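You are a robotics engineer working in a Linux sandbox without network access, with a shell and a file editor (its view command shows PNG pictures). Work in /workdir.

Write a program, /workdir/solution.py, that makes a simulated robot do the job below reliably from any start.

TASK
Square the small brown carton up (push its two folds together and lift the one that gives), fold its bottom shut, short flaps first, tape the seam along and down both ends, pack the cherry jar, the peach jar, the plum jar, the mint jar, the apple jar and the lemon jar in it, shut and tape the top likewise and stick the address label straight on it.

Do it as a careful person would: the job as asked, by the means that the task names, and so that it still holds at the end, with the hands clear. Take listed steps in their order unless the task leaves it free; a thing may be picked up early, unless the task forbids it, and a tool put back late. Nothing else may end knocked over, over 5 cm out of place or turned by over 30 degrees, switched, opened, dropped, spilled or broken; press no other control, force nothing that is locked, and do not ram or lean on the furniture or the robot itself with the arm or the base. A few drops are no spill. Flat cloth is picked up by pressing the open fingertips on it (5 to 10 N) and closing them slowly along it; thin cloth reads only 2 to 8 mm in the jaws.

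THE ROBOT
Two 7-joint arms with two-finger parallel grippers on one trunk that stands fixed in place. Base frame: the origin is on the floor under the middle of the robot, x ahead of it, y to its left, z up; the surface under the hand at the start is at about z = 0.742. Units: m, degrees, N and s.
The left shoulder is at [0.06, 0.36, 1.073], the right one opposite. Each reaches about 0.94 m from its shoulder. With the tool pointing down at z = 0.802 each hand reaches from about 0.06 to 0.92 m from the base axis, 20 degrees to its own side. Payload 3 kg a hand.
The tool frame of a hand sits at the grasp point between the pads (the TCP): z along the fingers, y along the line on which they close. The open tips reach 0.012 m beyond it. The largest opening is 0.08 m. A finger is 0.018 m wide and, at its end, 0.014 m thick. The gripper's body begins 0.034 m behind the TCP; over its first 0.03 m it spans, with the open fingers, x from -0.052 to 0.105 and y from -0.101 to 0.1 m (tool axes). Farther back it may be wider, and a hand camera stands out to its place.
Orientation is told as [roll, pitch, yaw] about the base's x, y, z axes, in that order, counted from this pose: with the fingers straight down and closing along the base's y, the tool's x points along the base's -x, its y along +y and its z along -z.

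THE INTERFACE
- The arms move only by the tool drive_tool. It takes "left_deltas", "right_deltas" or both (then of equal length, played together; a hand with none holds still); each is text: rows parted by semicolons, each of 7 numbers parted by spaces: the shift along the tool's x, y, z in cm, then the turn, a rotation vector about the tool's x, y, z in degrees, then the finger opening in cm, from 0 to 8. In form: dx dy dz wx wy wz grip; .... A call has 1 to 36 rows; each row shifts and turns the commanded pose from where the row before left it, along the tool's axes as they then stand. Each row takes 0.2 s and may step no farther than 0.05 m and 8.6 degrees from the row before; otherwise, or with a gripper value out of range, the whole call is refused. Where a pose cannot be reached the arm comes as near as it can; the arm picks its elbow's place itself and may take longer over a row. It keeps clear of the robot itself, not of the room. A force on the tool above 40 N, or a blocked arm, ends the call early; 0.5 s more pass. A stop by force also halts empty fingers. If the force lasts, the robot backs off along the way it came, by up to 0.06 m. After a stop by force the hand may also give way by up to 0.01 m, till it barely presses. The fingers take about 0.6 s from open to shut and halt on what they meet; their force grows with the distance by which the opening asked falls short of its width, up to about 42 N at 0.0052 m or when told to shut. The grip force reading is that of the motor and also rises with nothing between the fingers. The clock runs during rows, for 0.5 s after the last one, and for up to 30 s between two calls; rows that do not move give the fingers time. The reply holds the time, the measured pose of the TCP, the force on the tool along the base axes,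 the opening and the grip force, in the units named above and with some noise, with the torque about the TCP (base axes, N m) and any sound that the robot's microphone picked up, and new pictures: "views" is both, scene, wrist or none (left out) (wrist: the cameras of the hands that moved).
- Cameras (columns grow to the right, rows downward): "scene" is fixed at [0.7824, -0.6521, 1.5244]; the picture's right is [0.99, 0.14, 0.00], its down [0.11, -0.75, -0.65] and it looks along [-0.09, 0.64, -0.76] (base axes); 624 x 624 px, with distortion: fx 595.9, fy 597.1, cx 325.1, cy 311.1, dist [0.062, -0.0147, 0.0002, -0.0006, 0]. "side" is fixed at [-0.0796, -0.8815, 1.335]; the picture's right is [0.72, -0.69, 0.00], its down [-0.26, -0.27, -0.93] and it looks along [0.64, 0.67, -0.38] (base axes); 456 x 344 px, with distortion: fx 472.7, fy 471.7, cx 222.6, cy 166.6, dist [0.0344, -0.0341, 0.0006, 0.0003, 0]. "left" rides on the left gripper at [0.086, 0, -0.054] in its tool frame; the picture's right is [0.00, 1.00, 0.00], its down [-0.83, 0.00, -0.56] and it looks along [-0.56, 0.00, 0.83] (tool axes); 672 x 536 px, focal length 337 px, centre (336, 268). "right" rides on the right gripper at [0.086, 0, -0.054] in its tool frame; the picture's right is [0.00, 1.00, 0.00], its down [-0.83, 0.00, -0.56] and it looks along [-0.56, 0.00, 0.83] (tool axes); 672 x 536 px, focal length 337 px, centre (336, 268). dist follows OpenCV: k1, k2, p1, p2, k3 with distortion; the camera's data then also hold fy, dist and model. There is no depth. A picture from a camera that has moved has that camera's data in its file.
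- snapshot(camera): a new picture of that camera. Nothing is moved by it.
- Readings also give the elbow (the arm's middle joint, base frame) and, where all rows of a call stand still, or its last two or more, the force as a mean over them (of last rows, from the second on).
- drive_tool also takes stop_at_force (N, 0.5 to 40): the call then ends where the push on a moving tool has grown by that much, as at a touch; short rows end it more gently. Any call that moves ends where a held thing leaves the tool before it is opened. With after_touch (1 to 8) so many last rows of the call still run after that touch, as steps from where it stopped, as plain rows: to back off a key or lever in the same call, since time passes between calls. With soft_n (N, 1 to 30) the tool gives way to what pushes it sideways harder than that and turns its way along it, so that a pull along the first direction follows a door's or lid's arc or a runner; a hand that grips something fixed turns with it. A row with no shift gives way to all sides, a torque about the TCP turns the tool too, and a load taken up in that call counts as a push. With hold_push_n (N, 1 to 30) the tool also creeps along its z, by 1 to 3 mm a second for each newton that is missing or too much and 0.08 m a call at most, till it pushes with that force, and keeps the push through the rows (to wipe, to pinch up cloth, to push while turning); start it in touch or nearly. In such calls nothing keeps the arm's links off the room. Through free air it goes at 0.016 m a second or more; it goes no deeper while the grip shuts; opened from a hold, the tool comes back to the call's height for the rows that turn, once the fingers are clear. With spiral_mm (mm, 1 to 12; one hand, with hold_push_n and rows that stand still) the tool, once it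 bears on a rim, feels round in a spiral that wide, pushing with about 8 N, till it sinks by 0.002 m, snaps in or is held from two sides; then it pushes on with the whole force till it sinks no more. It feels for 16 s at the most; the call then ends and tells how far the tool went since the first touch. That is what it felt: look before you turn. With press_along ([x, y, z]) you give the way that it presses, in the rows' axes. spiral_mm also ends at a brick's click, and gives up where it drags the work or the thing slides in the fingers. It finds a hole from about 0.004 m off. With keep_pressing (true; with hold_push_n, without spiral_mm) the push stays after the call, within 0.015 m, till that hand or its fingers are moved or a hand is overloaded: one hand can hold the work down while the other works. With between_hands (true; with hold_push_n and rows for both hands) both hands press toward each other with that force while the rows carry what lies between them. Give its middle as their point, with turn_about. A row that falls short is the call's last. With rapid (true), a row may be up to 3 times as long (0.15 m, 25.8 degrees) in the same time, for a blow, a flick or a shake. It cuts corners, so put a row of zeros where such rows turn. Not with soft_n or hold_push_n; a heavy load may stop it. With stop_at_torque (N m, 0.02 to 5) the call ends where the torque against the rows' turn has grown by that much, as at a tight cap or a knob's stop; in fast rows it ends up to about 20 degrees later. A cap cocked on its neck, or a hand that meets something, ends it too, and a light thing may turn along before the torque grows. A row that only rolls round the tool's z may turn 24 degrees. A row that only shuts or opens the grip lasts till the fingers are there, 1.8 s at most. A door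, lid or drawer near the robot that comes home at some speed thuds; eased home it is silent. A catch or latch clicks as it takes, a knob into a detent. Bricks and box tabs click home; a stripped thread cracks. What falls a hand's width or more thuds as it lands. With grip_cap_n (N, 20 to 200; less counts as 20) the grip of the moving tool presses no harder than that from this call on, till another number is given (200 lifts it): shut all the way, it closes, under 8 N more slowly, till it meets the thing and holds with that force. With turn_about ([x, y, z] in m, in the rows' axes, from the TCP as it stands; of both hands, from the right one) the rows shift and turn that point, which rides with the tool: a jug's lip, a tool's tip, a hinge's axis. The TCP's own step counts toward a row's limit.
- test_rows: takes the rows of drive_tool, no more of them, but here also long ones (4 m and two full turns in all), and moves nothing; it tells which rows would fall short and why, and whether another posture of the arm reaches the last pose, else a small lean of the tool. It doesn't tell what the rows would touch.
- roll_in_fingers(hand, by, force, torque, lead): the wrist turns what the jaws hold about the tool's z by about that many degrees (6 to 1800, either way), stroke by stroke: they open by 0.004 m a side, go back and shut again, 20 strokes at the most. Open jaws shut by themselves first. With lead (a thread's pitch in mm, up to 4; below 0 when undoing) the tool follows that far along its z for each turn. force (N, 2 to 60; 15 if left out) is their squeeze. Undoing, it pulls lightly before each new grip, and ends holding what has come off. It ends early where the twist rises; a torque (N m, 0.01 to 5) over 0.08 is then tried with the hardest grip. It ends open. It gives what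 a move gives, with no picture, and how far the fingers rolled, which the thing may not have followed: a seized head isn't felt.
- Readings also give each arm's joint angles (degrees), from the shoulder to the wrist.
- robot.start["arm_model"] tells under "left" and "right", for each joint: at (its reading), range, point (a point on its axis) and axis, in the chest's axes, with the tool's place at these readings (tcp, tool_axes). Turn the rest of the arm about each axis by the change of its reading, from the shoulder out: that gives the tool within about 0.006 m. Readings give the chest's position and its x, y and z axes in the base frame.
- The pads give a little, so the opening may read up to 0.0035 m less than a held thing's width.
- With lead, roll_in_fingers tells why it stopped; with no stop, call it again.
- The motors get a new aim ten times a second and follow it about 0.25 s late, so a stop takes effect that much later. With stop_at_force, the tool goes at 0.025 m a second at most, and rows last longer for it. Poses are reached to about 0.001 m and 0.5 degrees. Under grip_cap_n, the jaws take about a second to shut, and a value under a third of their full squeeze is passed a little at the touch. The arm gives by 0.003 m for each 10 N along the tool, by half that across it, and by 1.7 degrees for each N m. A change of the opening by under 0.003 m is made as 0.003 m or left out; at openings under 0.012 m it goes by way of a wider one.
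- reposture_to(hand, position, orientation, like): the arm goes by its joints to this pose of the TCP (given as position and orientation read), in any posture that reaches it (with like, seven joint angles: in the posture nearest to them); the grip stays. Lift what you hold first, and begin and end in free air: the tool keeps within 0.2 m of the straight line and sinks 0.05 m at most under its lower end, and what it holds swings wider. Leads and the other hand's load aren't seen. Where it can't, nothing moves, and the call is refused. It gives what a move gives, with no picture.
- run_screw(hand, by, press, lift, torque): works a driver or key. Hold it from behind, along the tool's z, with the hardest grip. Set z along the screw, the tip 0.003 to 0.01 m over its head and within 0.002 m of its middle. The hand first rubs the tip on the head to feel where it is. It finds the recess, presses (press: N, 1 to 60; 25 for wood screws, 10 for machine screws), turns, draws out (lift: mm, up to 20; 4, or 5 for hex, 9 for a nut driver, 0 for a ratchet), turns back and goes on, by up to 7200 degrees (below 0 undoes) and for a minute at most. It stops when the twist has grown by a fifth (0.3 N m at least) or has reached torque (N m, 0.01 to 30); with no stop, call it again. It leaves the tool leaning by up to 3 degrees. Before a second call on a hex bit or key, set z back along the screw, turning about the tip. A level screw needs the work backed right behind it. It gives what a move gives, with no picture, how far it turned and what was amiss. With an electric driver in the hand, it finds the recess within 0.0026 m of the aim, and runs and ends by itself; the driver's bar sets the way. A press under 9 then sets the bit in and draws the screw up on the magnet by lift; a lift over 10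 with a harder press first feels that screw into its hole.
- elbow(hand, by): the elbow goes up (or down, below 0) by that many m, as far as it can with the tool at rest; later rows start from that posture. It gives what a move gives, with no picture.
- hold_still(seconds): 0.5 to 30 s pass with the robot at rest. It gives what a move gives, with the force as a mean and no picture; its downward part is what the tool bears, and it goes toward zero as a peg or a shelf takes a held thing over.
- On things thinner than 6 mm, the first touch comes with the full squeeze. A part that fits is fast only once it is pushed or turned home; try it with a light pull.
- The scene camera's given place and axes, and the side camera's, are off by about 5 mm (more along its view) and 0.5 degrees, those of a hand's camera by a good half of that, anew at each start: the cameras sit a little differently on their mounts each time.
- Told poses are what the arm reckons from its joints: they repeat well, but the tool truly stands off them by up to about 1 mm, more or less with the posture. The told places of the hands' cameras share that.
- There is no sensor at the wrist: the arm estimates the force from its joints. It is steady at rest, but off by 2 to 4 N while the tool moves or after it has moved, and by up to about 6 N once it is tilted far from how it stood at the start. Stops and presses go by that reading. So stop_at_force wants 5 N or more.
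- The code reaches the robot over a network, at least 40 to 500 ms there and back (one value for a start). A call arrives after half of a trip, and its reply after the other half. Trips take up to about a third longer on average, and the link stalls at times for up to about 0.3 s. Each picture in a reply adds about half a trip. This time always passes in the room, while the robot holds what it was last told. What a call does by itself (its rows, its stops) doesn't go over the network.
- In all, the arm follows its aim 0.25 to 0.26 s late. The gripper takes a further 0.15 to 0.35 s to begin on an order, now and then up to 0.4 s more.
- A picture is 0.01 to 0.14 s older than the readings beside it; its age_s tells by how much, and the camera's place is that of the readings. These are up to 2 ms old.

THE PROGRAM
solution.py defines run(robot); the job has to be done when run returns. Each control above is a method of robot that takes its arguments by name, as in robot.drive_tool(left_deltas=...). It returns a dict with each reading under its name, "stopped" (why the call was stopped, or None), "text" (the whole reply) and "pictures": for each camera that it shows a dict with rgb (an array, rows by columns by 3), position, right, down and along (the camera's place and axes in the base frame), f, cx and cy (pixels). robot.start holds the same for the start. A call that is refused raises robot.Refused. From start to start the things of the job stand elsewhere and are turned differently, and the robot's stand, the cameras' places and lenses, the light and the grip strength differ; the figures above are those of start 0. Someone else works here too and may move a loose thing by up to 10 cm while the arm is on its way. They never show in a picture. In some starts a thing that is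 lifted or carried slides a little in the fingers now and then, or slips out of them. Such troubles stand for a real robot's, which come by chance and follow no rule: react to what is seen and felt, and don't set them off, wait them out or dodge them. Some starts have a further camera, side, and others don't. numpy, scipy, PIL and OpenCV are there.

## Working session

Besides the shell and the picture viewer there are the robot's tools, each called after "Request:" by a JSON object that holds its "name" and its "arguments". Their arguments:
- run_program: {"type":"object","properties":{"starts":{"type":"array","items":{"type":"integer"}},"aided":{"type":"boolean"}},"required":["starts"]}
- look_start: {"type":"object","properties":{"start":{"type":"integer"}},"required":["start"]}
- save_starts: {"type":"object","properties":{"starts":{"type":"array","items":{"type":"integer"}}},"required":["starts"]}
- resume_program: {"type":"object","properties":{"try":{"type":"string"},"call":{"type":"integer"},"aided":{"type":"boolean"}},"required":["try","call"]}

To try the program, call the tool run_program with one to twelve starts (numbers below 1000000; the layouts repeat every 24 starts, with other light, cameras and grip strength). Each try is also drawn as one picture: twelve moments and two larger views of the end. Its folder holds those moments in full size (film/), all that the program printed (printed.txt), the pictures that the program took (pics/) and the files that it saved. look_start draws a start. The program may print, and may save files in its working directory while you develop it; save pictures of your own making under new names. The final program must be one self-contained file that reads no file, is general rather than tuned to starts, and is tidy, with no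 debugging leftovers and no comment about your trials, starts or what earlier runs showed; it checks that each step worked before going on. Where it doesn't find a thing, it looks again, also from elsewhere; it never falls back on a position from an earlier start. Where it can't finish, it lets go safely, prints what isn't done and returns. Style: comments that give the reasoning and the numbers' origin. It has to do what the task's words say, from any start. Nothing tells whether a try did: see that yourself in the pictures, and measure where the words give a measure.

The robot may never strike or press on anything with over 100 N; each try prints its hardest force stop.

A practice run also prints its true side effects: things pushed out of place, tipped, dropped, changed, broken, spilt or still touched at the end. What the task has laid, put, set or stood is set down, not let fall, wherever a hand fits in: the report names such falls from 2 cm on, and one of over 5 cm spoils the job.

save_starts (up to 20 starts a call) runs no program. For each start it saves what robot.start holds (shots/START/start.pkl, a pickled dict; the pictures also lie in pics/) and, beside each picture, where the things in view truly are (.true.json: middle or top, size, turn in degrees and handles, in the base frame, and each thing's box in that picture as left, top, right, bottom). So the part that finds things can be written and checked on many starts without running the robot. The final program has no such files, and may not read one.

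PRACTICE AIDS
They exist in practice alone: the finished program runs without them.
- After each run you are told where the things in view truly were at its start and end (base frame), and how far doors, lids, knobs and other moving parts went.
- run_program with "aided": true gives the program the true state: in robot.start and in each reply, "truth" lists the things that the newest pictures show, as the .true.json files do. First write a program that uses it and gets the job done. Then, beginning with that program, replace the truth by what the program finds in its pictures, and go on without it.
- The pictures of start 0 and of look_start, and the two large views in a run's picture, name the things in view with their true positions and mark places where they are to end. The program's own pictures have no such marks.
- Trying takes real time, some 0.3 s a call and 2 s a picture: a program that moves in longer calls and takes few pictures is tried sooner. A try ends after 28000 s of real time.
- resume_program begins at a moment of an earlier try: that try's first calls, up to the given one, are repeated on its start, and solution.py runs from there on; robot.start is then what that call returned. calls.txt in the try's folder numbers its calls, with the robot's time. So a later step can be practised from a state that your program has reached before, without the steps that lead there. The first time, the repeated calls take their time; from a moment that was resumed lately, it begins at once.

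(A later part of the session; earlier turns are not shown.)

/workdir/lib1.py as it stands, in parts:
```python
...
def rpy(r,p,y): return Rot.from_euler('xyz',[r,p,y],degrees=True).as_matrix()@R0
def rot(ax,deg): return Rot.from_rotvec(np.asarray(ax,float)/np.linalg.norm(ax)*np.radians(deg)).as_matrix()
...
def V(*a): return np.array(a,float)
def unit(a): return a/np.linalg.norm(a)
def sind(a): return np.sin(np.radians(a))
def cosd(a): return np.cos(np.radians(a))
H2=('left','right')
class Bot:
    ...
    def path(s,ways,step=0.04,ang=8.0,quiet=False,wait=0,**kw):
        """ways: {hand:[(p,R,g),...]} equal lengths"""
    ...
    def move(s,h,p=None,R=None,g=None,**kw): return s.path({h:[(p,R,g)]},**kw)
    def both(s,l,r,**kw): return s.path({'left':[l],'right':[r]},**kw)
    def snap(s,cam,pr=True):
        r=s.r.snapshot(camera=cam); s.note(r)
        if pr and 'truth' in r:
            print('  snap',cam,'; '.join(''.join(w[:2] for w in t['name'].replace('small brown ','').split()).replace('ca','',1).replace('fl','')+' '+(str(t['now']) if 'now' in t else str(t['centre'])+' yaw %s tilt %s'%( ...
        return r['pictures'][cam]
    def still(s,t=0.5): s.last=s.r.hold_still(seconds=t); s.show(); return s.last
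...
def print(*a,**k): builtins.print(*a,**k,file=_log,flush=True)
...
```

```bash
cd /workdir; W=170 ./lg
```

```text
/workdir/runs/024_start0
  snap scene  [0.557, -0.023, 0.863] yaw -93.0 tilt 90; lebo -7.8; ribo -9.4; lewa 86.2; frbo 0.1; riwa 86.2; babo -0.0; bawa 93.8
[0.64  0.074 0.863] [ 0.628 -0.139  0.863]
   l [0.6383, 0.0527, 1.0438] [-0.1, 0.0, -93.3] F [-0.6, 2.6, -0.5] T [-0.19, -0.06, 0.02] g 0.0003 0.1 [-2, 24, 35, 95, -15, 66, -56]  
   r [0.6293, -0.1186, 1.0435] [0.2, 0.1, 87.4] F [-1.4, 1.0, -2.3] T [-0.08, -0.17, 0.05] g 0.0003 0.0 [-8, 16, 34, 105, -10, 62, -58]  
   l [0.6388, 0.0526, 0.9734] [-0.1, 0.0, -93.2] F [-1.2, 0.5, 1.2] T [0.0, 0.03, 0.14] g 0.0003 0.1 [-1, 28, 33, 100, -18, 58, -54]  
   r [0.629, -0.1178, 0.9741] [0.2, 0.1, 87.3] F [-1.9, -0.5, -0.2] T [-0.03, -0.09, 0.1] g 0.0003 0.1 [-7, 21, 32, 109, -14, 54, -55]  
   l [0.6429, 0.13, 0.9192] [-0.1, 0.0, -93.2] F [-0.8, -1.1, 3.5] T [-0.03, 0.07, 0.18] g 0.0003 0.0 [-7, 27, 31, 109, -18, 49, -60]  
   r [0.6252, -0.1966, 0.9191] [0.1, 0.0, 87.3] F [-1.0, 4.4, 3.9] T [-0.22, -0.05, -0.05] g 0.0003 0.4 [-12, 21, 29, 118, -14, 45, -62]  
  snap scene  [0.557, -0.027, 0.863] yaw -93.0 tilt 90; ribo -90.1; lebo -90.0; riwa 87.7; lewa 87.7; leto -0.7; rito 0.0; babo -0.0
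  snap scene  [0.557, -0.027, 0.863] yaw -93.0 tilt 90; lebo -46.4; ribo -46.4; riwa 87.6; lewa 87.6; babo -0.0; frbo 0.1; bawa 92.4
   l [0.6433, 0.1301, 0.9191] [-0.1, -0.1, -93.2] F [-0.6, -2.9, 3.3] T [0.24, -0.05, 0.12] g 0.0003 0.5 [-6, 27, 30, 109, -18, 48, -60]  
   r [0.625, -0.1963, 0.919] [0.2, -0.1, 87.3] F [-1.9, 4.1, 2.1] T [-0.23, -0.03, 0.01] g 0.0003 0.1 [-12, 20, 29, 118, -14, 45, -62]  
   l [0.6432, 0.1305, 0.9189] [-0.1, -0.1, -93.2] F [-0.9, -2.6, 3.2] T [0.23, -0.04, 0.14] g 0.0003 0.0 [-6, 27, 30, 109, -18, 48, -60]  
   r [0.625, -0.1965, 0.919] [0.2, -0.1, 87.3] F [-1.9, 4.3, 2.2] T [-0.24, -0.07, 0.05] g 0.0003 0.1 [-12, 20, 29, 118, -14, 45, -62]  
  snap scene  [0.557, -0.027, 0.863] yaw -93.0 tilt 90; ribo -90.3; lebo -90.3; riwa 87.4; lewa 87.4; rito 0.0; leto -0.7; babo -0.0
  snap scene  [0.557, -0.026, 0.863] yaw -93.0 tilt 90; lebo -53.1; ribo -53.1; lewa 87.2; riwa 87.2; babo -0.0; frbo 0.1; bawa 92.8
   l [0.6431, 0.1333, 0.8897] [-0.2, -0.1, -93.1] F [-0.6, 1.9, 4.7] T [-0.21, 0.18, 0.21] g 0.0003 0.3 [-7, 30, 30, 110, -20, 46, -59]  
   r [0.6252, -0.1989, 0.8903] [0.1, 0.0, 87.2] F [-0.5, 0.3, 0.5] T [-0.11, -0.19, -0.08] g 0.0006 0.7 [-12, 24, 28, 119, -17, 42, -60]  
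  snap scene  [0.557, -0.026, 0.863] yaw -93.0 tilt 90; ribo -120.5; lebo -120.2; riwa 87.0; lewa 87.0; leto -0.7; rito 0.0; bawa 93.0
  snap scene  [0.557, -0.026, 0.863] yaw -93.0 tilt 90; lebo -63.6; ribo -63.9; riwa 86.8; lewa 86.8; babo -0.0; frbo 0.1; bawa 93.2
   l [0.6426, 0.1242, 0.8771] [-0.2, 0.0, -93.2] F [-0.1, 4.1, 3.0] T [-0.27, -0.09, 0.17] g 0.0 0.1 [-5, 32, 29, 109, -21, 45, -58]  
   r [0.625, -0.1907, 0.8773] [0.2, 0.1, 87.2] F [-0.2, -2.2, 2.6] T [-0.07, 0.04, -0.01] g 0.0003 0.1 [-10, 26, 27, 118, -18, 40, -59]  
  snap scene  [0.558, -0.026, 0.863] yaw -93.0 tilt 90; ribo -136.2; lebo -135.2; riwa 86.7; lewa 86.7; rito 0.0; leto -0.7; bawa 93.3
  snap scene  [0.557, -0.027, 0.863] yaw -92.0 tilt 90; lebo -72.7; ribo -73.2; riwa 86.6; lewa 86.6; babo -0.0; frbo 0.1; bawa 93.4
   l [0.6419, 0.1127, 0.8667] [-0.2, 0.0, -93.2] F [0.2, 4.4, 1.5] T [-0.33, 0.06, 0.08] g 0.0003 0.1 [-4, 34, 29, 108, -22, 44, -56]  
   r [0.6257, -0.1783, 0.8674] [0.2, 0.1, 87.2] F [-1.6, -1.9, 0.6] T [0.06, -0.2, 0.07] g 0.0003 0.0 [-9, 28, 28, 117, -19, 40, -56]  
  snap scene  [0.558, -0.026, 0.863] yaw -92.0 tilt 90; ribo -151.8; lebo -150.6; riwa 86.5; lewa 86.5; leto -0.7; rito 0.0; bawa 93.5
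  snap scene  [0.558, -0.026, 0.863] yaw -92.0 tilt 90; lebo -82.3; ribo -83.0; riwa 86.5; lewa 86.5; frbo 0.1; babo -0.0; bawa 93.5
```

```bash
cd /workdir
cat > solution.py <<'E'
import sys; sys.path.insert(0,'/workdir')
from lib1 import *
def run(robot):
    b=Bot(robot)
    b.snap('scene'); T=b.T
    cl=V(*T['carton left wall']['centre']); cr=V(*T['carton right wall']['centre']); print(cl,cr)
    cl[2]=cr[2]=0.905
    a=unit(cl-cr); yaw=np.degrees(np.arctan2(-a[0],a[1]))
    def at(sg,al,up=0,out=0):
        # al inward positive
        c=cl if sg>0 else cr; o=a*sg
        roll=np.interp(al,[-60,0,110],[45,40,35])
        R=rot(Z,yaw)@rot(X,-sg*roll)@rpy(0,20,0)
        s=np.interp(al,[-60,-20],[0.068,0.058])
        f=-o*sind(al)+Z*cosd(al); nrm=o*cosd(al)+Z*sind(al)
        p=c+f*s+nrm*0.0015+Z*up+o*out
        tips=np.array([[x,y,0.012] for x in(-0.009,0.009) for y in(-0.014,0.014)])@R.T
        k=tips@nrm; t=tips.mean(0)+nrm*(k.min()-k.mean())
        return (p-t-X*0.01,R,0)
    def go(als,**k): b.path({'left':[at(1,x) for x in als],'right':[at(-1,x) for x in als]},**k)
    b.both((b.cmd['left'][0]+Z*0.06,None,0),(b.cmd['right'][0]+Z*0.06,None,0),quiet=True)
    b.both(at(1,-90,up=0.1,out=0.03),at(-1,-90,up=0.1,out=0.03))
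    b.both(at(1,-90,out=0.03),at(-1,-90,out=0.03))
    b.snap('scene')
    for top,hold in ((0,0),(60,0),(90,0),(110,0),(110,10)):
        go(list(np.arange(-90 if top<70 else -20,top+1,10)),wait=2); 
        if hold: b.still(hold)
        b.snap('scene')
        go(list(np.arange(top,-91 if top<70 else -21,-10)),wait=2,quiet=True); b.snap('scene')
    b.still(20); b.snap('scene')
E
tail -3 runs/024_start0/calls.txt
```

```text
126 279.7 s snapshot
127 285.0 s drive_tool
128 285.1 s snapshot
```

Request:
{"name": "resume_program", "arguments": {"try": "024_start0", "call": 128, "aided": true}}

```text
start 0: the program ran to its end; ended at 361 s after 28 calls; force stops 0; side effects: none; picture: runs/025_start0/film.png
truly, at the start (base frame, m): small brown carton middle [0.71, 0.045, 0.744], turned -90.0 degrees; cherry jar middle [0.645, 0.215, 0.77], turned -105.0 degrees; small brown carton inside top [0.67, 0.045, 0.82], turned -90.0 degrees; peach jar middle [0.736, 0.18, 0.77], turned -87.0 degrees; plum jar middle [0.809, 0.215, 0.77], turned -91.0 degrees; mint jar middle [0.636, -0.4, 0.77], turned -87.0 degrees; apple jar middle [0.667, -0.257, 0.77], turned -166.0 degrees; lemon jar middle [0.897, -0.303, 0.77], turned -11.0 degrees; address label middle [0.76, -0.395, 0.817], turned -90.0 degrees; small brown carton left bottom flap middle [0.63, 0.075, 0.75], turned to 0.0 degrees (shut 90.0, open 0.0); small brown carton front bottom flap middle [0.626, 0.045, 0.744], turned to 0.0 degrees (shut 90.0, open 0.0); small brown carton right bottom flap middle [0.63, -0.135, 0.746], turned to -0.0 degrees (shut 90.0, open 0.0); small brown carton back bottom flap middle [0.626, -0.105, 0.753], turned to 0.0 degrees (shut 90.0, open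 0.0); small brown carton left wall middle [0.71, 0.075, 0.75], turned to 2.0 degrees (shut 90.0, open 0.0); label feeder middle [0.786, -0.395, 0.779], turned -90.0 degrees; small brown carton right wall middle [0.71, -0.135, 0.746], turned to 2.0 degrees (shut 90.0, open 0.0)
truly, at the end (base frame, m): small brown carton middle [0.56, -0.029, 0.863], turned -97.0 degrees; cherry jar middle [0.584, 0.4, 0.77], turned -105.0 degrees; small brown carton inside top [0.636, -0.038, 0.903], turned -97.0 degrees; peach jar middle [0.661, 0.41, 0.77], turned -117.0 degrees; plum jar middle [0.585, 0.252, 0.77], turned -91.0 degrees; mint jar middle [0.681, -0.55, 0.77], turned -87.0 degrees; apple jar middle [0.6, -0.55, 0.77], turned -166.0 degrees; lemon jar middle [0.897, -0.303, 0.77], turned -11.0 degrees; address label middle [0.76, -0.395, 0.817], turned -90.0 degrees; small brown carton right bottom flap middle [0.627, -0.113, 0.931], turned to 47.5 degrees (shut 90.0, open 0.0); small brown carton left bottom flap middle [0.647, 0.043, 0.931], turned to 47.9 degrees (shut 90.0, open 0.0); small brown carton right wall middle [0.625, -0.141, 0.863], turned to 92.1 degrees (shut 90.0, open 0.0); small brown carton left wall middle [0.649, 0.071, 0.863], turned to 92.1 degrees (shut 90.0, open 0.0); small brown carton front bottom flap middle [0.561, -0.029, 0.947], turned to 1.3 degrees (shut 90.0, open 0.0); small brown carton back bottom flap middle [0.714, -0.041, 0.947], turned to -1.5 degrees (shut 90.0, open 0.0); small brown carton right top flap middle [0.625, -0.141, 0.784], turned to 0.0 degrees (shut 90.0, open 0.0)
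truly, parts that move: small brown carton left bottom flap turns from 90 (shut) to 0 (open) degrees: 0 at the start, -150.6 to 107.5 on the way, 47.9 at the end; small brown carton front bottom flap turns from 90 (shut) to 0 (open) degrees: 0 at the start, 0 to 1.7 on the way, 1.3 at the end; small brown carton right bottom flap turns from 90 (shut) to 0 (open) degrees: -0 at the start, -151.8 to 107.5 on the way, 47.5 at the end; small brown carton back bottom flap turns from 90 (shut) to 0 (open) degrees: 0 at the start, -5.3 to 0 on the way, -1.5 at the end; small brown carton left wall turns from 90 (shut) to 0 (open) degrees: 2 at the start, 2 to 92.1 on the way, 92.1 at the end; small brown carton right wall turns from 90 (shut) to 0 (open) degrees: 2 at the start, 2 to 92.1 on the way, 92.1 at the end; small brown carton right top flap turns from 90 (shut) to 0 (open) degrees: 0 at the start, 0 to 0 on the way, 0 at the end; small brown carton back wall turns from 90 (shut) to 0 (open) degrees: 93.8 at the start, 87.9 to 94.7 on the way, 87.9 at the end
```

```bash
cd /workdir; W=150 ./lg
```

```text
/workdir/runs/025_start0
  snap scene  [0.558, -0.026, 0.863] yaw -92.0 tilt 90; lebo -82.3; ribo -83.0; riwa 86.5; lewa 86.5; frbo 0.1; babo -0.0; bawa 93.5
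[0.639 0.074 0.863] [ 0.631 -0.14   0.863]
   l [0.6372, 0.1798, 0.9995] [-47.1, 14.1, -16.5] F [0.4, 0.6, -0.4] T [0.16, 0.01, 0.04] g 0.0003 0.1 [-19, 28, 28, 99, 32, 78, -15]  
   r [0.62, -0.2459, 1.0] [46.7, 14.1, 11.9] F [1.3, -0.7, -1.0] T [0.16, 0.28, -0.01] g 0.0003 0.0 [-24, 23, 25, 106, 35, 79, -19]  
   l [0.6373, 0.1796, 0.8999] [-47.1, 14.0, -16.7] F [-0.7, 2.1, 0.3] T [0.08, 0.07, 0.15] g 0.0003 0.1 [-18, 38, 28, 100, 30, 69, -20]  
   r [0.6204, -0.2462, 0.9001] [46.7, 14.0, 12.2] F [0.8, -1.1, -2.6] T [0.15, 0.27, 0.03] g 0.0003 0.1 [-22, 32, 23, 107, 33, 70, -25]  
  snap scene  [0.558, -0.026, 0.863] yaw -92.0 tilt 90; lebo -82.3; ribo -83.0; lewa 86.5; riwa 86.5; leto -0.7; rito 0.0; frbo 0.1
   l [0.6343, 0.0954, 0.9722] [-41.8, 14.9, -15.5] F [-0.5, 4.7, -1.5] T [-0.19, 0.05, 0.15] g 0.0 0.0 [-11, 32, 30, 98, 29, 70, -7]  
   r [0.6238, -0.1615, 0.9719] [42.1, 15.3, 10.7] F [0.6, -2.6, -1.2] T [0.13, 0.09, 0.01] g 0.0003 0.0 [-15, 26, 26, 105, 33, 70, -12]  
  snap scene  [0.557, -0.024, 0.87] yaw -93.0 tilt 91; ribo 1.6; lebo -0.5; lewa 85.3; riwa 85.3; frbo 0.1; babo -0.0; bawa 94.7
  snap scene  [0.558, -0.024, 0.863] yaw -93.0 tilt 90; lebo -28.7; ribo -26.8; lewa 85.3; riwa 85.3; leto -0.7; rito 0.0; frbo 0.1
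   l [0.6323, 0.0346, 0.9493] [-39.0, 15.8, -14.7] F [0.6, 3.2, 2.0] T [0.18, 0.13, 0.26] g 0.0003 0.0 [-4, 36, 29, 94, 27, 65, -1]  
   r [0.627, -0.1005, 0.9507] [38.9, 15.6, 10.0] F [1.2, -2.5, 1.8] T [0.03, 0.02, -0.08] g 0.0003 0.1 [-10, 30, 28, 103, 30, 64, -5]  
  snap scene  [0.557, -0.024, 0.863] yaw -96.0 tilt 90; ribo 57.9; lebo 58.5; frbo 0.0; lewa 88.6; riwa 88.6; babo -1.9; bawa 91.4
  snap scene  [0.556, -0.024, 0.863] yaw -96.0 tilt 90; riwa 88.3; lewa 88.3; ribo 9.0; lebo 9.0; rito 0.0; leto -0.7; bawa 91.7
   l [0.633, 0.0251, 0.9276] [-38.4, 16.0, -14.1] F [0.0, 9.0, 2.0] T [-0.27, 0.03, 0.35] g 0.0 0.0 [-3, 39, 29, 94, 25, 63, 0]  
   r [0.6287, -0.0917, 0.9295] [38.2, 15.7, 9.4] F [-1.5, -7.1, 2.9] T [0.44, -0.01, -0.31] g 0.0003 0.1 [-8, 32, 27, 102, 30, 61, -5]  
  snap scene  [0.559, -0.026, 0.863] yaw -97.0 tilt 90; ribo 86.4; lebo 88.6; lewa 90.9; riwa 90.9; frbo 0.0; babo -4.9; bawa 89.1
  snap scene  [0.558, -0.026, 0.863] yaw -96.0 tilt 90; ribo 16.5; lebo 17.8; riwa 90.5; lewa 90.5; frbo 0.0; babo -1.5; leto -0.7
   l [0.6341, 0.0262, 0.9143] [-37.3, 17.1, -13.9] F [-0.2, 13.5, 11.6] T [-0.05, 0.53, 0.16] g 0.0 0.0 [-2, 40, 28, 92, 24, 63, 0]  
   r [0.6303, -0.0924, 0.914] [38.3, 15.7, 8.6] F [-2.1, -11.1, 6.8] T [0.93, -0.12, -0.49] g 0.0003 0.1 [-9, 34, 28, 103, 29, 59, -5]  
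  snap scene  [0.561, -0.027, 0.863] yaw -97.0 tilt 90; ribo 105.7; lebo 105.7; riwa 91.6; lewa 91.6; frbo 1.2; babo -5.3; bawa 88.4
  snap scene  [0.559, -0.028, 0.863] yaw -97.0 tilt 90; ribo 35.1; lebo 35.6; riwa 91.7; lewa 91.7; frbo 1.5; babo -1.4; rito 0.0
   l [0.6335, 0.026, 0.9131] [-37.5, 16.5, -13.8] F [-0.1, 13.3, 10.5] T [-0.39, 0.35, 0.4] g 0.0 0.1 [-2, 40, 28, 93, 25, 62, 0]  
   r [0.6295, -0.0923, 0.9125] [38.2, 16.2, 9.0] F [-0.5, -13.1, 6.9] T [0.94, 0.22, -0.4] g 0.0003 0.0 [-8, 34, 27, 102, 29, 60, -5]  
   l [0.6335, 0.0261, 0.9129] [-37.5, 16.6, -13.8] F [-0.2, 13.3, 10.3] T [-0.39, 0.38, 0.39] g 0.0 0.1 [-2, 40, 28, 93, 25, 62, 0]  
   r [0.6295, -0.0922, 0.9123] [38.2, 16.2, 9.1] F [-0.2, -12.9, 6.5] T [0.94, 0.24, -0.38] g 0.0003 0.1 [-8, 34, 27, 102, 29, 60, -5]  
  snap scene  [0.562, -0.029, 0.863] yaw -97.0 tilt 90; ribo 107.5; lebo 107.5; riwa 92.1; lewa 92.1; frbo 1.7; babo -3.0; bawa 87.9
  snap scene  [0.56, -0.029, 0.863] yaw -97.0 tilt 90; ribo 47.5; lebo 47.9; riwa 92.1; lewa 92.1; frbo 1.3; babo -1.5; rito 0.0
   l [0.6349, 0.1159, 0.9635] [-43.6, 14.8, -15.8] F [0.3, -0.9, 1.0] T [0.4, -0.07, -0.03] g 0.0003 0.1 [-12, 32, 28, 99, 30, 70, -11]  
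   r [0.6229, -0.1819, 0.9636] [43.7, 15.0, 11.4] F [-0.1, 1.6, -0.3] T [-0.12, 0.18, 0.05] g 0.0003 0.0 [-18, 26, 27, 106, 33, 71, -15]  
  snap scene  [0.56, -0.029, 0.863] yaw -97.0 tilt 90; ribo 47.5; lebo 47.9; riwa 92.1; lewa 92.1; frbo 1.3; babo -1.5; rito 0.0
```

```bash
cd /workdir
python3 - <<'E'
s=open('solution.py').read()
i=s.index("    b.both((b.cmd['left'][0]+Z*0.06")
s=s[:i]+'''    for top,hold in ((100,0),(100,30),(100,60)):
        go(list(np.arange(10,top+1,10)),wait=2); 
        for k in range(hold//30): b.still(30)
        b.snap('scene')
        go(list(np.arange(top,9,-10)),wait=2,quiet=True); b.snap('scene')
'''
open('solution.py','w').write(s)
E
```

```text
(no output)
```

Request:
{"name": "resume_program", "arguments": {"try": "025_start0", "call": 156, "aided": true}}

```text
start 0: the program ran to its end; ended at 472 s after 16 calls; force stops 0; side effects: none; picture: runs/026_start0/film.png
truly, at the start (base frame, m): small brown carton middle [0.71, 0.045, 0.744], turned -90.0 degrees; cherry jar middle [0.645, 0.215, 0.77], turned -105.0 degrees; small brown carton inside top [0.67, 0.045, 0.82], turned -90.0 degrees; peach jar middle [0.736, 0.18, 0.77], turned -87.0 degrees; plum jar middle [0.809, 0.215, 0.77], turned -91.0 degrees; mint jar middle [0.636, -0.4, 0.77], turned -87.0 degrees; apple jar middle [0.667, -0.257, 0.77], turned -166.0 degrees; lemon jar middle [0.897, -0.303, 0.77], turned -11.0 degrees; address label middle [0.76, -0.395, 0.817], turned -90.0 degrees; small brown carton left bottom flap middle [0.63, 0.075, 0.75], turned to 0.0 degrees (shut 90.0, open 0.0); small brown carton front bottom flap middle [0.626, 0.045, 0.744], turned to 0.0 degrees (shut 90.0, open 0.0); small brown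 carton right bottom flap middle [0.63, -0.135, 0.746], turned to -0.0 degrees (shut 90.0, open 0.0); small brown carton back bottom flap middle [0.626, -0.105, 0.753], turned to 0.0 degrees (shut 90.0, open 0.0); small brown carton left wall middle [0.71, 0.075, 0.75], turned to 2.0 degrees (shut 90.0, open 0.0); label feeder middle [0.786, -0.395, 0.779], turned -90.0 degrees; small brown carton right wall middle [0.71, -0.135, 0.746], turned to 2.0 degrees (shut 90.0, open 0.0)
truly, at the end (base frame, m): small brown carton middle [0.559, -0.027, 0.863], turned -97.0 degrees; cherry jar middle [0.584, 0.4, 0.77], turned -105.0 degrees; small brown carton inside top [0.635, -0.036, 0.903], turned -97.0 degrees; peach jar middle [0.661, 0.41, 0.77], turned -117.0 degrees; plum jar middle [0.585, 0.252, 0.77], turned -91.0 degrees; mint jar middle [0.681, -0.55, 0.77], turned -87.0 degrees; apple jar middle [0.6, -0.55, 0.77], turned -166.0 degrees; lemon jar middle [0.897, -0.303, 0.77], turned -11.0 degrees; address label middle [0.76, -0.395, 0.817], turned -90.0 degrees; small brown carton left bottom flap middle [0.644, 0.043, 0.931], turned to 47.9 degrees (shut 90.0, open 0.0); small brown carton right bottom flap middle [0.626, -0.113, 0.931], turned to 47.4 degrees (shut 90.0, open 0.0); small brown carton right wall middle [0.623, -0.141, 0.863], turned to 90.2 degrees (shut 90.0, open 0.0); small brown carton left wall middle [0.648, 0.071, 0.863], turned to 90.2 degrees (shut 90.0, open 0.0); small brown carton front bottom flap middle [0.56, -0.027, 0.947], turned to 1.5 degrees (shut 90.0, open 0.0); small brown carton back bottom flap middle [0.713, -0.044, 0.947], turned to -1.4 degrees (shut 90.0, open 0.0); small brown carton back wall middle [0.712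, -0.044, 0.863], turned to 89.8 degrees (shut 90.0, open 0.0)
truly, parts that move: small brown carton left bottom flap turns from 90 (shut) to 0 (open) degrees: 0 at the start, -82.3 to 107.5 on the way, 47.9 at the end; small brown carton front bottom flap turns from 90 (shut) to 0 (open) degrees: 0 at the start, 0 to 1.7 on the way, 1.5 at the end; small brown carton right bottom flap turns from 90 (shut) to 0 (open) degrees: -0 at the start, -83 to 107.5 on the way, 47.4 at the end; small brown carton back bottom flap turns from 90 (shut) to 0 (open) degrees: 0 at the start, -5.3 to 0 on the way, -1.4 at the end; small brown carton left wall turns from 90 (shut) to 0 (open) degrees: 2 at the start, 2 to 92.1 on the way, 90.2 at the end; small brown carton right wall turns from 90 (shut) to 0 (open) degrees: 2 at the start, 2 to 92.1 on the way, 90.2 at the end; small brown carton back wall turns from 90 (shut) to 0 (open) degrees: 93.5 at the start, 87.9 to 94.7 on the way, 89.8 at the end; small brown carton right top flap turns from 90 (shut) to 0 (open) degrees: 0 at the start, 0 to 0 on the way, 0 at the end
```

```bash
cd /workdir; W=150 ./lg
```

```text
/workdir/runs/026_start0
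  snap scene  [0.56, -0.029, 0.863] yaw -97.0 tilt 90; ribo 47.5; lebo 47.9; riwa 92.1; lewa 92.1; frbo 1.3; babo -1.5; rito 0.0
[0.649 0.071 0.863] [ 0.625 -0.141  0.863]
   l [0.6401, 0.023, 0.9187] [-38.5, 15.8, -18.2] F [1.6, 11.1, 3.6] T [-0.7, -0.01, 0.44] g 0.0003 0.1 [-2, 42, 29, 89, 22, 66, -2]  
   r [0.627, -0.0936, 0.9194] [37.9, 16.1, 5.3] F [-2.7, -10.7, 3.3] T [0.68, 0.2, -0.18] g 0.0003 0.1 [-8, 32, 27, 105, 32, 58, -4]  
  snap scene  [0.562, -0.029, 0.863] yaw -97.0 tilt 90; ribo 99.4; lebo 100.2; lewa 91.7; riwa 91.7; frbo 1.6; babo -1.5; bawa 88.3
  snap scene  [0.559, -0.029, 0.863] yaw -96.0 tilt 90; lebo 47.9; ribo 47.4; lewa 91.6; riwa 91.6; frbo 1.5; babo -1.5; bawa 88.4
   l [0.6403, 0.0232, 0.9185] [-38.2, 15.6, -18.3] F [1.5, 11.7, 2.7] T [-0.74, 0.1, 0.39] g 0.0003 0.1 [-2, 42, 29, 89, 22, 66, -2]  
   r [0.6263, -0.0936, 0.9192] [38.1, 15.9, 5.1] F [-1.7, -9.2, 3.5] T [0.49, 0.18, -0.23] g 0.0003 0.1 [-10, 32, 29, 106, 31, 57, -3]  
   l [0.6402, 0.023, 0.9184] [-38.2, 15.5, -18.3] F [1.6, 11.3, 2.6] T [-0.77, 0.11, 0.39] g 0.0 0.0 [-2, 42, 29, 89, 22, 66, -2]  
   r [0.6262, -0.0936, 0.9191] [38.2, 15.9, 5.2] F [-2.3, -9.6, 3.5] T [0.56, 0.15, -0.26] g 0.0003 0.1 [-10, 32, 29, 106, 31, 57, -3]  
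  snap scene  [0.561, -0.029, 0.863] yaw -97.0 tilt 90; ribo 99.6; lebo 100.2; lewa 91.2; riwa 91.2; frbo 1.7; babo -1.5; bawa 88.8
  snap scene  [0.559, -0.028, 0.863] yaw -96.0 tilt 90; lebo 47.9; ribo 47.4; lewa 90.5; riwa 90.5; frbo 1.4; babo -1.5; bawa 89.5
   l [0.6394, 0.0219, 0.9187] [-38.4, 15.9, -18.2] F [1.9, 10.0, 4.9] T [-0.57, 0.19, 0.24] g 0.0 0.0 [-2, 42, 29, 89, 23, 66, -2]  
   r [0.6268, -0.094, 0.9188] [38.3, 15.9, 5.1] F [0.0, -11.7, 1.3] T [0.69, 0.44, -0.19] g 0.0003 0.1 [-9, 32, 28, 106, 32, 57, -4]  
   l [0.6393, 0.0221, 0.9186] [-38.5, 15.9, -18.3] F [1.5, 10.6, 4.5] T [-0.63, 0.25, 0.22] g 0.0 0.0 [-2, 42, 29, 89, 23, 66, -2]  
   r [0.6269, -0.0938, 0.9188] [38.2, 15.8, 5.1] F [0.2, -12.3, 1.9] T [0.9, 0.4, -0.16] g 0.0003 0.1 [-9, 32, 28, 106, 32, 57, -4]  
   l [0.6393, 0.0221, 0.9186] [-38.5, 15.9, -18.3] F [1.4, 10.7, 4.4] T [-0.64, 0.28, 0.2] g 0.0 0.0 [-2, 42, 29, 89, 23, 66, -2]  
   r [0.6269, -0.0938, 0.9188] [38.2, 15.8, 5.0] F [0.3, -12.2, 2.0] T [0.9, 0.38, -0.16] g 0.0003 0.0 [-9, 32, 28, 106, 32, 57, -4]  
  snap scene  [0.561, -0.028, 0.863] yaw -96.0 tilt 90; ribo 100.3; lebo 99.8; riwa 90.2; lewa 90.2; frbo 1.4; babo -1.4; bawa 89.8
  snap scene  [0.559, -0.027, 0.863] yaw -97.0 tilt 90; lebo 47.9; ribo 47.4; riwa 90.2; lewa 90.2; frbo 1.5; babo -1.4; bawa 89.8
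```

```bash
cd /workdir
cat > lib2.py <<'E'
from lib1 import *
HL,HW,FL=0.107,0.0765,0.076
SG={'left':1,'right':-1}
class Box:
    """carton frame: d along seam (away), n left; z = height of long creases"""
    def __init__(s,c,psi,z): s.c=V(c[0],c[1],z); s.psi=psi; s.Q=rot(Z,psi); s.d=s.Q@X; s.n=s.Q@Y
    def p(s,a,b,h=0): return s.c+s.Q@V(a,b,h)
    def R(s,yaw=0,roll=0,pitch=0): return s.Q@rot(Y,pitch)@rot(X,roll)@rpy(0,0,yaw)
def box_truth(b,z):
    b.snap('scene'); T=b.T
    t=T['carton']; yaw=t['yaw']; c=V(*T['carton inside']['top'])
    psi=(yaw+90)%180-90
    return Box(c,psi,z)
def tips(g=0,which=(1,-1)):
    return np.array([[x,s*(g/2+y),0.012] for s in which for x in(-0.009,0.009) for y in(0,0.014)])
def touch(p,nrm,R,T):
    """TCP so that the tip corners T touch the plane (p,nrm), nearest corners at p"""
    t=T@R.T; k=t@nrm; w=np.exp(-(k-k.min())/0.002); m=(w@t)/w.sum()
    return p-m-nrm*(k.min()-m@nrm)
def on_flap(hinge,out,al,s,R,T,side=1,tilt=None):
    """al inward positive; side 1: outer face, -1: inner face"""
    if tilt is not None and al<-tilt:
        f=-out*sind(al)+Z*cosd(al); f2=out*sind(tilt)+Z*cosd(tilt); nrm=out*cosd(tilt)-Z*sind(tilt)
        return touch(hinge+f*FL-f2*(FL-s)+nrm*0.0015,nrm,R,T)
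    f=-out*sind(al)+Z*cosd(al); nrm=(out*cosd(al)+Z*sind(al))*side
    return touch(hinge+f*s+nrm*0.0015,nrm,R,T)
def splay(b,B,top=150):
    def at(h,al,up=0):
        sg=SG[h]; R=B.R(-90*sg,-sg*np.interp(al,[-10,40],[15,0]))
        return (on_flap(B.p(0,sg*HW),B.n*sg,-al,0.06,R,tips(),-1)+Z*up,R,0)
    b.path({h:[at(h,-9,0.08),at(h,-9)] for h in H2})
    b.path({h:[at(h,a) for a in np.arange(0,top+1,10)] for h in H2},wait=8); b.snap('scene')
    b.path({h:[at(h,a) for a in np.arange(top,59,-15)]+[at(h,60,0.1)] for h in H2}); b.snap('scene')
def crease_shorts(b,B,top=112):
    def at(h,al,up=0):
        sg=SG[h]
        R=B.R(-180,-np.interp(al,[0,80],[25,8]),0) if h=='left' else B.R(0,np.interp(al,[0,80],[10,8]),-20)
        return (on_flap(B.p(sg*HL,0,-0.0035),B.d*sg,al,np.interp(al,[0,100],[0.055,0.047]),R,tips())+Z*up,R,0)
    b.path({h:[at(h,-14,0.09),at(h,-14)] for h in H2})
    b.path({h:[at(h,a) for a in np.linspace(0,top,12)] for h in H2},wait=12); b.snap('scene')
    b.path({h:[at(h,a) for a in np.arange(top,29,-15)]+[at(h,30,0.1)] for h in H2}); b.snap('scene')
E
cat > solution.py <<'E'
import sys; sys.path.insert(0,'/workdir')
from lib2 import *
def run(robot):
    b=Bot(robot)
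    b.snap('scene'); T=b.T
    b.both(([0.6,0.2,1.1],rpy(0,0,-90),4),([0.55,-0.3,1.1],rpy(0,0,45),0))
    c=V(0.712,-0.037,0.9675); R=rpy(0,0,-93)
    b.path({'left':[(c+Z*0.1,R,4),(c,R,4)]})
    b.move('left',g=0,grip_cap_n=25)
    c2=V(0.655-0.0067,0.0+0.076,0.9675)
    b.path({'left':[(c+Z*0.015,R,0),(c2+Z*0.015,rpy(0,0,5),0),(c2,None,0)]},wait=2)
    b.move('left',g=3,grip_cap_n=200); b.move('left',c2+Z*0.1)
    B=box_truth(b,0.9085); print(B.c,B.psi)
    splay(b,B)
    B=box_truth(b,0.9085); print(B.c,B.psi)
    crease_shorts(b,B)
E
```

```text
(no output)
```

Request:
{"name": "resume_program", "arguments": {"try": "023_start0", "call": 104, "aided": true}}

```text
start 0: the program ran to its end; ended at 260 s after 19 calls; force stops 2, the hardest at 49 N; side effects: gift carton right bottom is still touched; gift carton left bottom is still touched; picture: runs/027_start0/film.png
truly, at the start (base frame, m): small brown carton middle [0.71, 0.045, 0.744], turned -90.0 degrees; cherry jar middle [0.645, 0.215, 0.77], turned -105.0 degrees; small brown carton inside top [0.67, 0.045, 0.82], turned -90.0 degrees; peach jar middle [0.736, 0.18, 0.77], turned -87.0 degrees; plum jar middle [0.809, 0.215, 0.77], turned -91.0 degrees; mint jar middle [0.636, -0.4, 0.77], turned -87.0 degrees; apple jar middle [0.667, -0.257, 0.77], turned -166.0 degrees; lemon jar middle [0.897, -0.303, 0.77], turned -11.0 degrees; address label middle [0.76, -0.395, 0.817], turned -90.0 degrees; small brown carton left bottom flap middle [0.63, 0.075, 0.75], turned to 0.0 degrees (shut 90.0, open 0.0); small brown carton front bottom flap middle [0.626, 0.045, 0.744], turned to 0.0 degrees (shut 90.0, open 0.0); small brown carton right bottom flap middle [0.63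, -0.135, 0.746], turned to -0.0 degrees (shut 90.0, open 0.0); small brown carton back bottom flap middle [0.626, -0.105, 0.753], turned to 0.0 degrees (shut 90.0, open 0.0); small brown carton left wall middle [0.71, 0.075, 0.75], turned to 2.0 degrees (shut 90.0, open 0.0); label feeder middle [0.786, -0.395, 0.779], turned -90.0 degrees; small brown carton right wall middle [0.71, -0.135, 0.746], turned to 2.0 degrees (shut 90.0, open 0.0)
truly, at the end (base frame, m): small brown carton middle [0.645, -0.08, 0.863], turned 5.0 degrees; cherry jar middle [0.584, 0.4, 0.77], turned -105.0 degrees; small brown carton inside top [0.639, -0.004, 0.903], turned 5.0 degrees; peach jar middle [0.661, 0.41, 0.77], turned -117.0 degrees; plum jar middle [0.585, 0.252, 0.77], turned -91.0 degrees; mint jar middle [0.681, -0.55, 0.77], turned -87.0 degrees; apple jar middle [0.6, -0.55, 0.77], turned -166.0 degrees; lemon jar middle [0.897, -0.303, 0.77], turned -11.0 degrees; address label middle [0.76, -0.395, 0.817], turned -90.0 degrees; small brown carton left bottom flap middle [0.538, -0.011, 0.943], turned to -5.1 degrees (shut 90.0, open 0.0); small brown carton right bottom flap middle [0.758, 0.005, 0.943], turned to -4.8 degrees (shut 90.0, open 0.0); small brown carton left wall middle [0.542, -0.011, 0.863], turned to 83.1 degrees (shut 90.0, open 0.0); small brown carton right wall middle [0.755, 0.005, 0.863], turned to 83.1 degrees (shut 90.0, open 0.0); small brown carton front bottom flap middle [0.648, -0.118, 0.913], turned to -83.7 degrees (shut 90.0, open 0.0); small brown carton back bottom flap middle [0.648, 0.111, 0.914], turned to -82.8 degrees (shut 90.0, open 0.0); small brown carton left top flap middle [0.541, -0.011, 0.784], turned to -0.7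 degrees (shut 90.0, open 0.0)
truly, parts that move: small brown carton left bottom flap turns from 90 (shut) to 0 (open) degrees: 0 at the start, -15.5 to 0 on the way, -5.1 at the end; small brown carton front bottom flap turns from 90 (shut) to 0 (open) degrees: 0 at the start, -150.1 to 0.1 on the way, -83.7 at the end; small brown carton right bottom flap turns from 90 (shut) to 0 (open) degrees: -0 at the start, -14.3 to -0 on the way, -4.8 at the end; small brown carton back bottom flap turns from 90 (shut) to 0 (open) degrees: 0 at the start, -148.4 to 0 on the way, -82.8 at the end; small brown carton left wall turns from 90 (shut) to 0 (open) degrees: 2 at the start, 2 to 86.6 on the way, 83.1 at the end; small brown carton right wall turns from 90 (shut) to 0 (open) degrees: 2 at the start, 2 to 86.6 on the way, 83.1 at the end; small brown carton right top flap turns from 90 (shut) to 0 (open) degrees: 0 at the start, 0 to 0 on the way, 0 at the end; small brown carton back wall turns from 90 (shut) to 0 (open) degrees: 93.8 at the start, 93.8 to 97.9 on the way, 97.2 at the end
```

```bash
cd /workdir; W=170 ./lg; tail -1 runs/027*/calls.txt
```

```text
/workdir/runs/027_start0
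  snap scene  [0.557, -0.023, 0.863] yaw -93.0 tilt 90; lebo -7.8; ribo -9.4; lewa 86.2; frbo 0.1; riwa 86.2; babo -0.0; bawa 93.8
   l [0.6004, 0.2001, 1.0991] [-0.2, 0.0, -90.1] F [0.2, -0.1, -0.3] T [0.12, 0.17, 0.01] g 0.04 0.1 [-11, 2, 28, 112, -1, 66, -73]  
   r [0.5514, -0.3007, 1.0988] [0.3, 0.0, 45.2] F [-1.3, 1.7, -1.7] T [-0.24, -0.14, 0.07] g 0.0081 0.0 [-14, -11, 20, 126, 4, 65, -42]  
   l [0.7113, -0.0374, 0.968] [-0.3, 0.1, -92.8] F [0.0, 0.9, 0.1] T [0.01, 0.12, 0.1] g 0.04 0.1 [15, 50, 28, 62, -22, 73, -52]  
   l [0.7121, -0.0374, 0.9672] [-0.3, -0.3, -92.9] F [0.3, 0.9, -0.4] T [0.06, 0.13, 0.12] g 0.0034 25.4 [14, 50, 28, 62, -22, 72, -52]  
   l [0.6485, 0.0752, 0.9678] [-0.2, 0.2, 4.7] F [1.3, 2.4, 0.2] T [-0.16, 0.2, 0.12] g 0.0034 25.6 [12, 25, 16, 101, -8, 56, 35]  
   l [0.6485, 0.0752, 0.9678] [-0.2, 0.3, 4.7] F [1.5, 2.5, -0.1] T [-0.16, 0.29, 0.12] g 0.0304 0.1 [12, 25, 16, 101, -8, 56, 35]  
   l [0.6479, 0.0763, 1.068] [-0.2, 0.2, 4.7] F [-0.6, 0.8, -1.7] T [0.11, 0.02, 0.17] g 0.0304 0.1 [11, 19, 17, 94, -6, 68, 34]  
  snap scene  [0.644, -0.078, 0.863] yaw 5.0 tilt 90; babo -0.2; ribo -9.4; lebo -7.8; frbo 0.1; bawa 97.9; riwa 82.1; lewa 82.1
[ 0.637  -0.002   0.9085] 5.0
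   l [0.6316, 0.0569, 0.9819] [-0.2, -14.8, -85.3] F [-1.9, 2.0, 0.4] T [-0.19, -0.06, 0.04] g 0.0 29.3 [-1, 21, 29, 109, 4, 45, -63]  
   r [0.6419, -0.0615, 0.9811] [0.0, -14.7, 95.2] F [-1.5, 0.0, -1.7] T [-0.02, -0.11, 0.04] g 0.0003 0.1 [-4, 24, 31, 105, 2, 49, -72]  
   l [0.6268, 0.1152, 0.8705] [-0.1, 0.0, -85.1] F [-1.1, 5.0, 1.4] T [-0.14, 0.01, 0.04] g 0.0 29.3 [4, 29, 20, 112, -14, 42, -52]  
   r [0.648, -0.1197, 0.8692] [0.2, 0.2, 95.3] F [-0.3, -1.8, 1.5] T [-0.07, -0.03, 0.04] g 0.0003 0.0 [2, 32, 21, 108, -16, 44, -63]  
  snap scene  [0.645, -0.079, 0.863] yaw 4.0 tilt 90; frbo -150.1; babo -148.4; bawa 96.5; frto 1.4; bato 0.1; lewa 83.5; riwa 83.5
   l [0.6273, 0.1168, 1.0518] [-0.2, -0.1, -85.1] F [-0.7, 0.4, -0.6] T [0.0, 0.0, 0.21] g 0.0 29.2 [1, 14, 24, 105, -6, 63, -58]  
   r [0.6476, -0.1208, 1.0518] [0.2, 0.0, 95.4] F [-0.5, 2.5, -2.9] T [-0.25, -0.05, 0.02] g 0.0003 0.0 [-1, 17, 26, 100, -8, 64, -68]  
  snap scene  [0.644, -0.079, 0.863] yaw 4.0 tilt 90; frbo -83.8; babo -83.0; lebo -7.8; bawa 97.2; ribo -9.4; lewa 82.8; riwa 82.8
  snap scene  [0.644, -0.079, 0.863] yaw 4.0 tilt 90; frbo -83.8; babo -83.0; lebo -7.8; bawa 97.2; ribo -9.4; lewa 82.8; riwa 82.8
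[ 0.638  -0.002   0.9085] 4.0
   l [0.7736, 0.0174, 0.9906] [25.7, 1.3, -175.7] F [6.0, 0.2, 37.9] T [0.3, -0.13, 0.21] g 0.0 28.8 [-5, 51, 41, 71, -10, 54, -151]  
   r [0.5043, -0.013, 0.9662] [10.1, -20.0, 4.2] F [-1.0, 1.1, -1.0] T [-0.21, -0.17, -0.02] g 0.0003 0.1 [6, 6, 31, 138, -17, 16, 45]  
   l [0.7748, 0.0185, 0.9944] [25.4, 1.6, -175.7] F [0.9, 0.6, 8.2] T [0.0, 0.09, 0.08] g 0.0 0.2 [-8, 53, 46, 70, -16, 55, -148] stopped in row 1 (left hand): the force 
   r [0.5048, -0.0118, 0.9657] [10.1, -19.9, 4.2] F [-1.6, 2.0, -2.0] T [-0.23, -0.35, -0.12] g 0.0003 0.0 [6, 6, 31, 138, -16, 16, 45] stopped in row 1 (left hand): the 
  snap scene  [0.645, -0.076, 0.863] yaw 5.0 tilt 90; lebo -7.8; ribo -14.3; lewa 83.1; riwa 83.1; babo -82.8; frbo -83.7; leto -0.7
   l [0.7629, 0.0136, 0.9958] [22.6, 2.2, -175.7] F [0.4, 2.8, 7.3] T [-0.06, -0.04, 0.03] g 0.0 0.1 [-17, 64, 68, 71, -44, 62, -135] stopped in row 3 (right hand): the f
   r [0.5213, -0.0118, 0.955] [9.4, -20.1, 4.2] F [-2.2, -0.2, 0.6] T [-0.21, -0.2, -0.08] g 0.0003 0.0 [7, 9, 28, 135, -22, 16, 49] stopped in row 3 (right hand): the fo
  snap scene  [0.645, -0.08, 0.863] yaw 5.0 tilt 90; lebo -5.1; ribo -4.8; lewa 83.1; riwa 83.1; frbo -83.7; babo -82.8; leto -0.7
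123 259.8 s snapshot
```

```bash
cd /workdir; tail -12 runs/027*/calls.txt | tr '\n' ';'
python3 - <<'E'
s=open('lib2.py').read()
i=s.index('def box_truth'); j=s.index('def tips')
s=s[:i]+'''def box_truth(b,z):
    b.snap('scene'); T=b.T
    t=T['carton']; f=V(*t['centre']); ph=T['carton left wall']['now']
    l=V(*T['carton left wall']['centre']); r=V(*T['carton right wall']['centre']); c=(l+r)/2
    psi=(np.degrees(np.arctan2(*(l-r)[1::-1]))+90)%180-90
    B=Box(c,psi,z); e=(c-f)*[1,1,0]; e=unit(e)*np.sign(e@B.n); B.ds=np.cross(e,Z); print('box',B.c,B.psi,'short normal',np.degrees(np.arctan2(B.ds[1],B.ds[0])))
    return B
'''+s[j:]
s=s.replace("on_flap(B.p(sg*HL,0,-0.0035),B.d*sg,al","on_flap(B.p(sg*HL,0,-0.0035),B.ds*sg,al").replace("[at(h,-14,0.09),at(h,-14)]","[at(h,-24,0.09),at(h,-24)]")
s+='''
def close_longs(b,B,rest=-88):
    # right holds the shorts
    R=B.R(90); hp=B.p(0,-0.043,-0.0035+0.0015+0.012)
    b.both((B.p(-0.03,0.22,0.15),B.R(-90,-30),0),(hp+Z*0.1,R,8))
    b.move('right',hp,step=0.02,wait=2); b.snap('scene')
    def F(al,out=0,up=0):
        R=B.R(-90,-30)
        return (on_flap(B.p(-0.03,HW),B.n,al,np.interp(al,[-30,20],[0.062,0.045]),R,tips(),1,30)+B.n*out+Z*up,R,0)
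    b.path({'left':[F(rest,0.02,0.06),F(rest,0.02)]})
    b.path({'left':[F(a) for a in np.linspace(rest,92,19)]},wait=3); b.snap('scene')
    b.path({'right':[(hp+Z*0.1,R,8)]}); b.snap('scene')
    R=B.R(0,-25,-20)
    pf=on_flap(B.p(-0.07,HW),B.n,92,0.045,R,tips())
    ways=[]
    for t in np.linspace(0,1,11)[1:]:
        R=B.R(-90*(1-t),-30+5*t,-20*t); ways.append((on_flap(B.p(-0.03-0.04*t,HW),B.n,92,0.045,R,tips()),R,0))
    b.path({'left':ways}); b.snap('scene')
    g=0.063
    def G(al,out=0,up=0):
        tl=np.interp(al,[20,88],[30,0]); R=B.R(180,tl)
        which=1 if (R@Y)@B.n<0 else -1
        return (on_flap(B.p(0.04,-HW),-B.n,al,np.interp(al,[-30,20,90],[0.062,0.045,0.04]),R,tips(g,(which,)),1,30)-B.n*out+Z*up,R,g*100)
    b.path({'right':[G(rest,0.02,0.14),G(rest,0.02)]})
    b.path({'right':[G(a) for a in np.linspace(rest,91,19)]},wait=3); b.snap('scene')
    b.move('left',b.cmd['left'][0]+V(-0.03,0.08,0.1)); b.snap('scene')
'''
open('lib2.py','w').write(s)
E
cat > solution.py <<'E'
import sys; sys.path.insert(0,'/workdir')
from lib2 import *
def run(robot):
    b=Bot(robot)
    B=box_truth(b,0.9085)
    crease_shorts(b,B)
    B=box_truth(b,0.9085)
    close_longs(b,B)
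E
cat > rp <<'E'
#!/bin/bash
# last calls of the newest run
d=$(ls -d /workdir/runs/* | tail -1); tail -${1:-1} $d/calls.txt | cut -c1-26 | tr '\n' ';'
E
chmod +x rp
```

```text
112 240.3 s snapshot;113 243.8 s drive_tool;114 249.2 s drive_tool;115 249.3 s snapshot;116 252.0 s drive_tool;117 252.1 s snapshot;118 252.3 s snapshot;119 256.7 s drive_tool;120 257.7 s drive_tool;121 257.9 s snapshot;122 259.7 s drive_tool;123 259.8 s snapshot;
```

Request:
{"name": "resume_program", "arguments": {"try": "027_start0", "call": 117, "aided": true}}

```text
start 0: the program ran to its end; ended at 288 s after 22 calls; force stops 0; side effects: gift carton right bottom is still touched; gift carton front bottom is still touched; picture: runs/028_start0/film.png
truly, at the start (base frame, m): small brown carton middle [0.71, 0.045, 0.744], turned -90.0 degrees; cherry jar middle [0.645, 0.215, 0.77], turned -105.0 degrees; small brown carton inside top [0.67, 0.045, 0.82], turned -90.0 degrees; peach jar middle [0.736, 0.18, 0.77], turned -87.0 degrees; plum jar middle [0.809, 0.215, 0.77], turned -91.0 degrees; mint jar middle [0.636, -0.4, 0.77], turned -87.0 degrees; apple jar middle [0.667, -0.257, 0.77], turned -166.0 degrees; lemon jar middle [0.897, -0.303, 0.77], turned -11.0 degrees; address label middle [0.76, -0.395, 0.817], turned -90.0 degrees; small brown carton left bottom flap middle [0.63, 0.075, 0.75], turned to 0.0 degrees (shut 90.0, open 0.0); small brown carton front bottom flap middle [0.626, 0.045, 0.744], turned to 0.0 degrees (shut 90.0, open 0.0); small brown carton right bottom flap middle [0.63, -0.135, 0.746], turned to -0.0 degrees (shut 90.0, open 0.0); small brown carton back bottom flap middle [0.626, -0.105, 0.753], turned to 0.0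 degrees (shut 90.0, open 0.0); small brown carton left wall middle [0.71, 0.075, 0.75], turned to 2.0 degrees (shut 90.0, open 0.0); label feeder middle [0.786, -0.395, 0.779], turned -90.0 degrees; small brown carton right wall middle [0.71, -0.135, 0.746], turned to 2.0 degrees (shut 90.0, open 0.0)
truly, at the end (base frame, m): small brown carton middle [0.652, -0.074, 0.863], turned 28.0 degrees; cherry jar middle [0.584, 0.4, 0.77], turned -105.0 degrees; small brown carton inside top [0.615, -0.007, 0.903], turned 28.0 degrees; peach jar middle [0.661, 0.41, 0.77], turned -117.0 degrees; plum jar middle [0.585, 0.252, 0.77], turned -91.0 degrees; mint jar middle [0.681, -0.55, 0.77], turned -87.0 degrees; apple jar middle [0.6, -0.55, 0.77], turned -166.0 degrees; lemon jar middle [0.897, -0.303, 0.77], turned -11.0 degrees; address label middle [0.76, -0.395, 0.817], turned -90.0 degrees; small brown carton right bottom flap middle [0.678, 0.029, 0.908], turned to 86.0 degrees (shut 90.0, open 0.0); small brown carton left bottom flap middle [0.555, -0.041, 0.922], turned to 63.3 degrees (shut 90.0, open 0.0); small brown carton right wall middle [0.712, 0.046, 0.863], turned to 87.4 degrees (shut 90.0, open 0.0); small brown carton back bottom flap middle [0.567, 0.097, 0.914], turned to -82.9 degrees (shut 90.0, open 0.0); small brown carton back wall middle [0.585, 0.064, 0.863], turned to 92.6 degrees (shut 90.0, open 0.0); small brown carton front bottom flap middle [0.67, -0.108, 0.914], turned to -83.4 degrees (shut 90.0, open 0.0); small brown carton left wall middle [0.524, -0.056, 0.863], turned to 87.4 degrees (shut 90.0, open 0.0)
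truly, parts that move: small brown carton left bottom flap turns from 90 (shut) to 0 (open) degrees: 0 at the start, -15.5 to 113.7 on the way, 63.3 at the end; small brown carton front bottom flap turns from 90 (shut) to 0 (open) degrees: 0 at the start, -150.1 to 0.1 on the way, -83.4 at the end; small brown carton right bottom flap turns from 90 (shut) to 0 (open) degrees: -0 at the start, -9.4 to 109 on the way, 86 at the end; small brown carton back bottom flap turns from 90 (shut) to 0 (open) degrees: 0 at the start, -148.4 to 0 on the way, -82.9 at the end; small brown carton left wall turns from 90 (shut) to 0 (open) degrees: 2 at the start, 2 to 90.6 on the way, 87.4 at the end; small brown carton right wall turns from 90 (shut) to 0 (open) degrees: 2 at the start, 2 to 90.6 on the way, 87.4 at the end; small brown carton right top flap turns from 90 (shut) to 0 (open) degrees: 0 at the start, 0 to 0 on the way, 0 at the end; small brown carton back wall turns from 90 (shut) to 0 (open) degrees: 93.8 at the start, 89.4 to 97.9 on the way, 92.6 at the end
```

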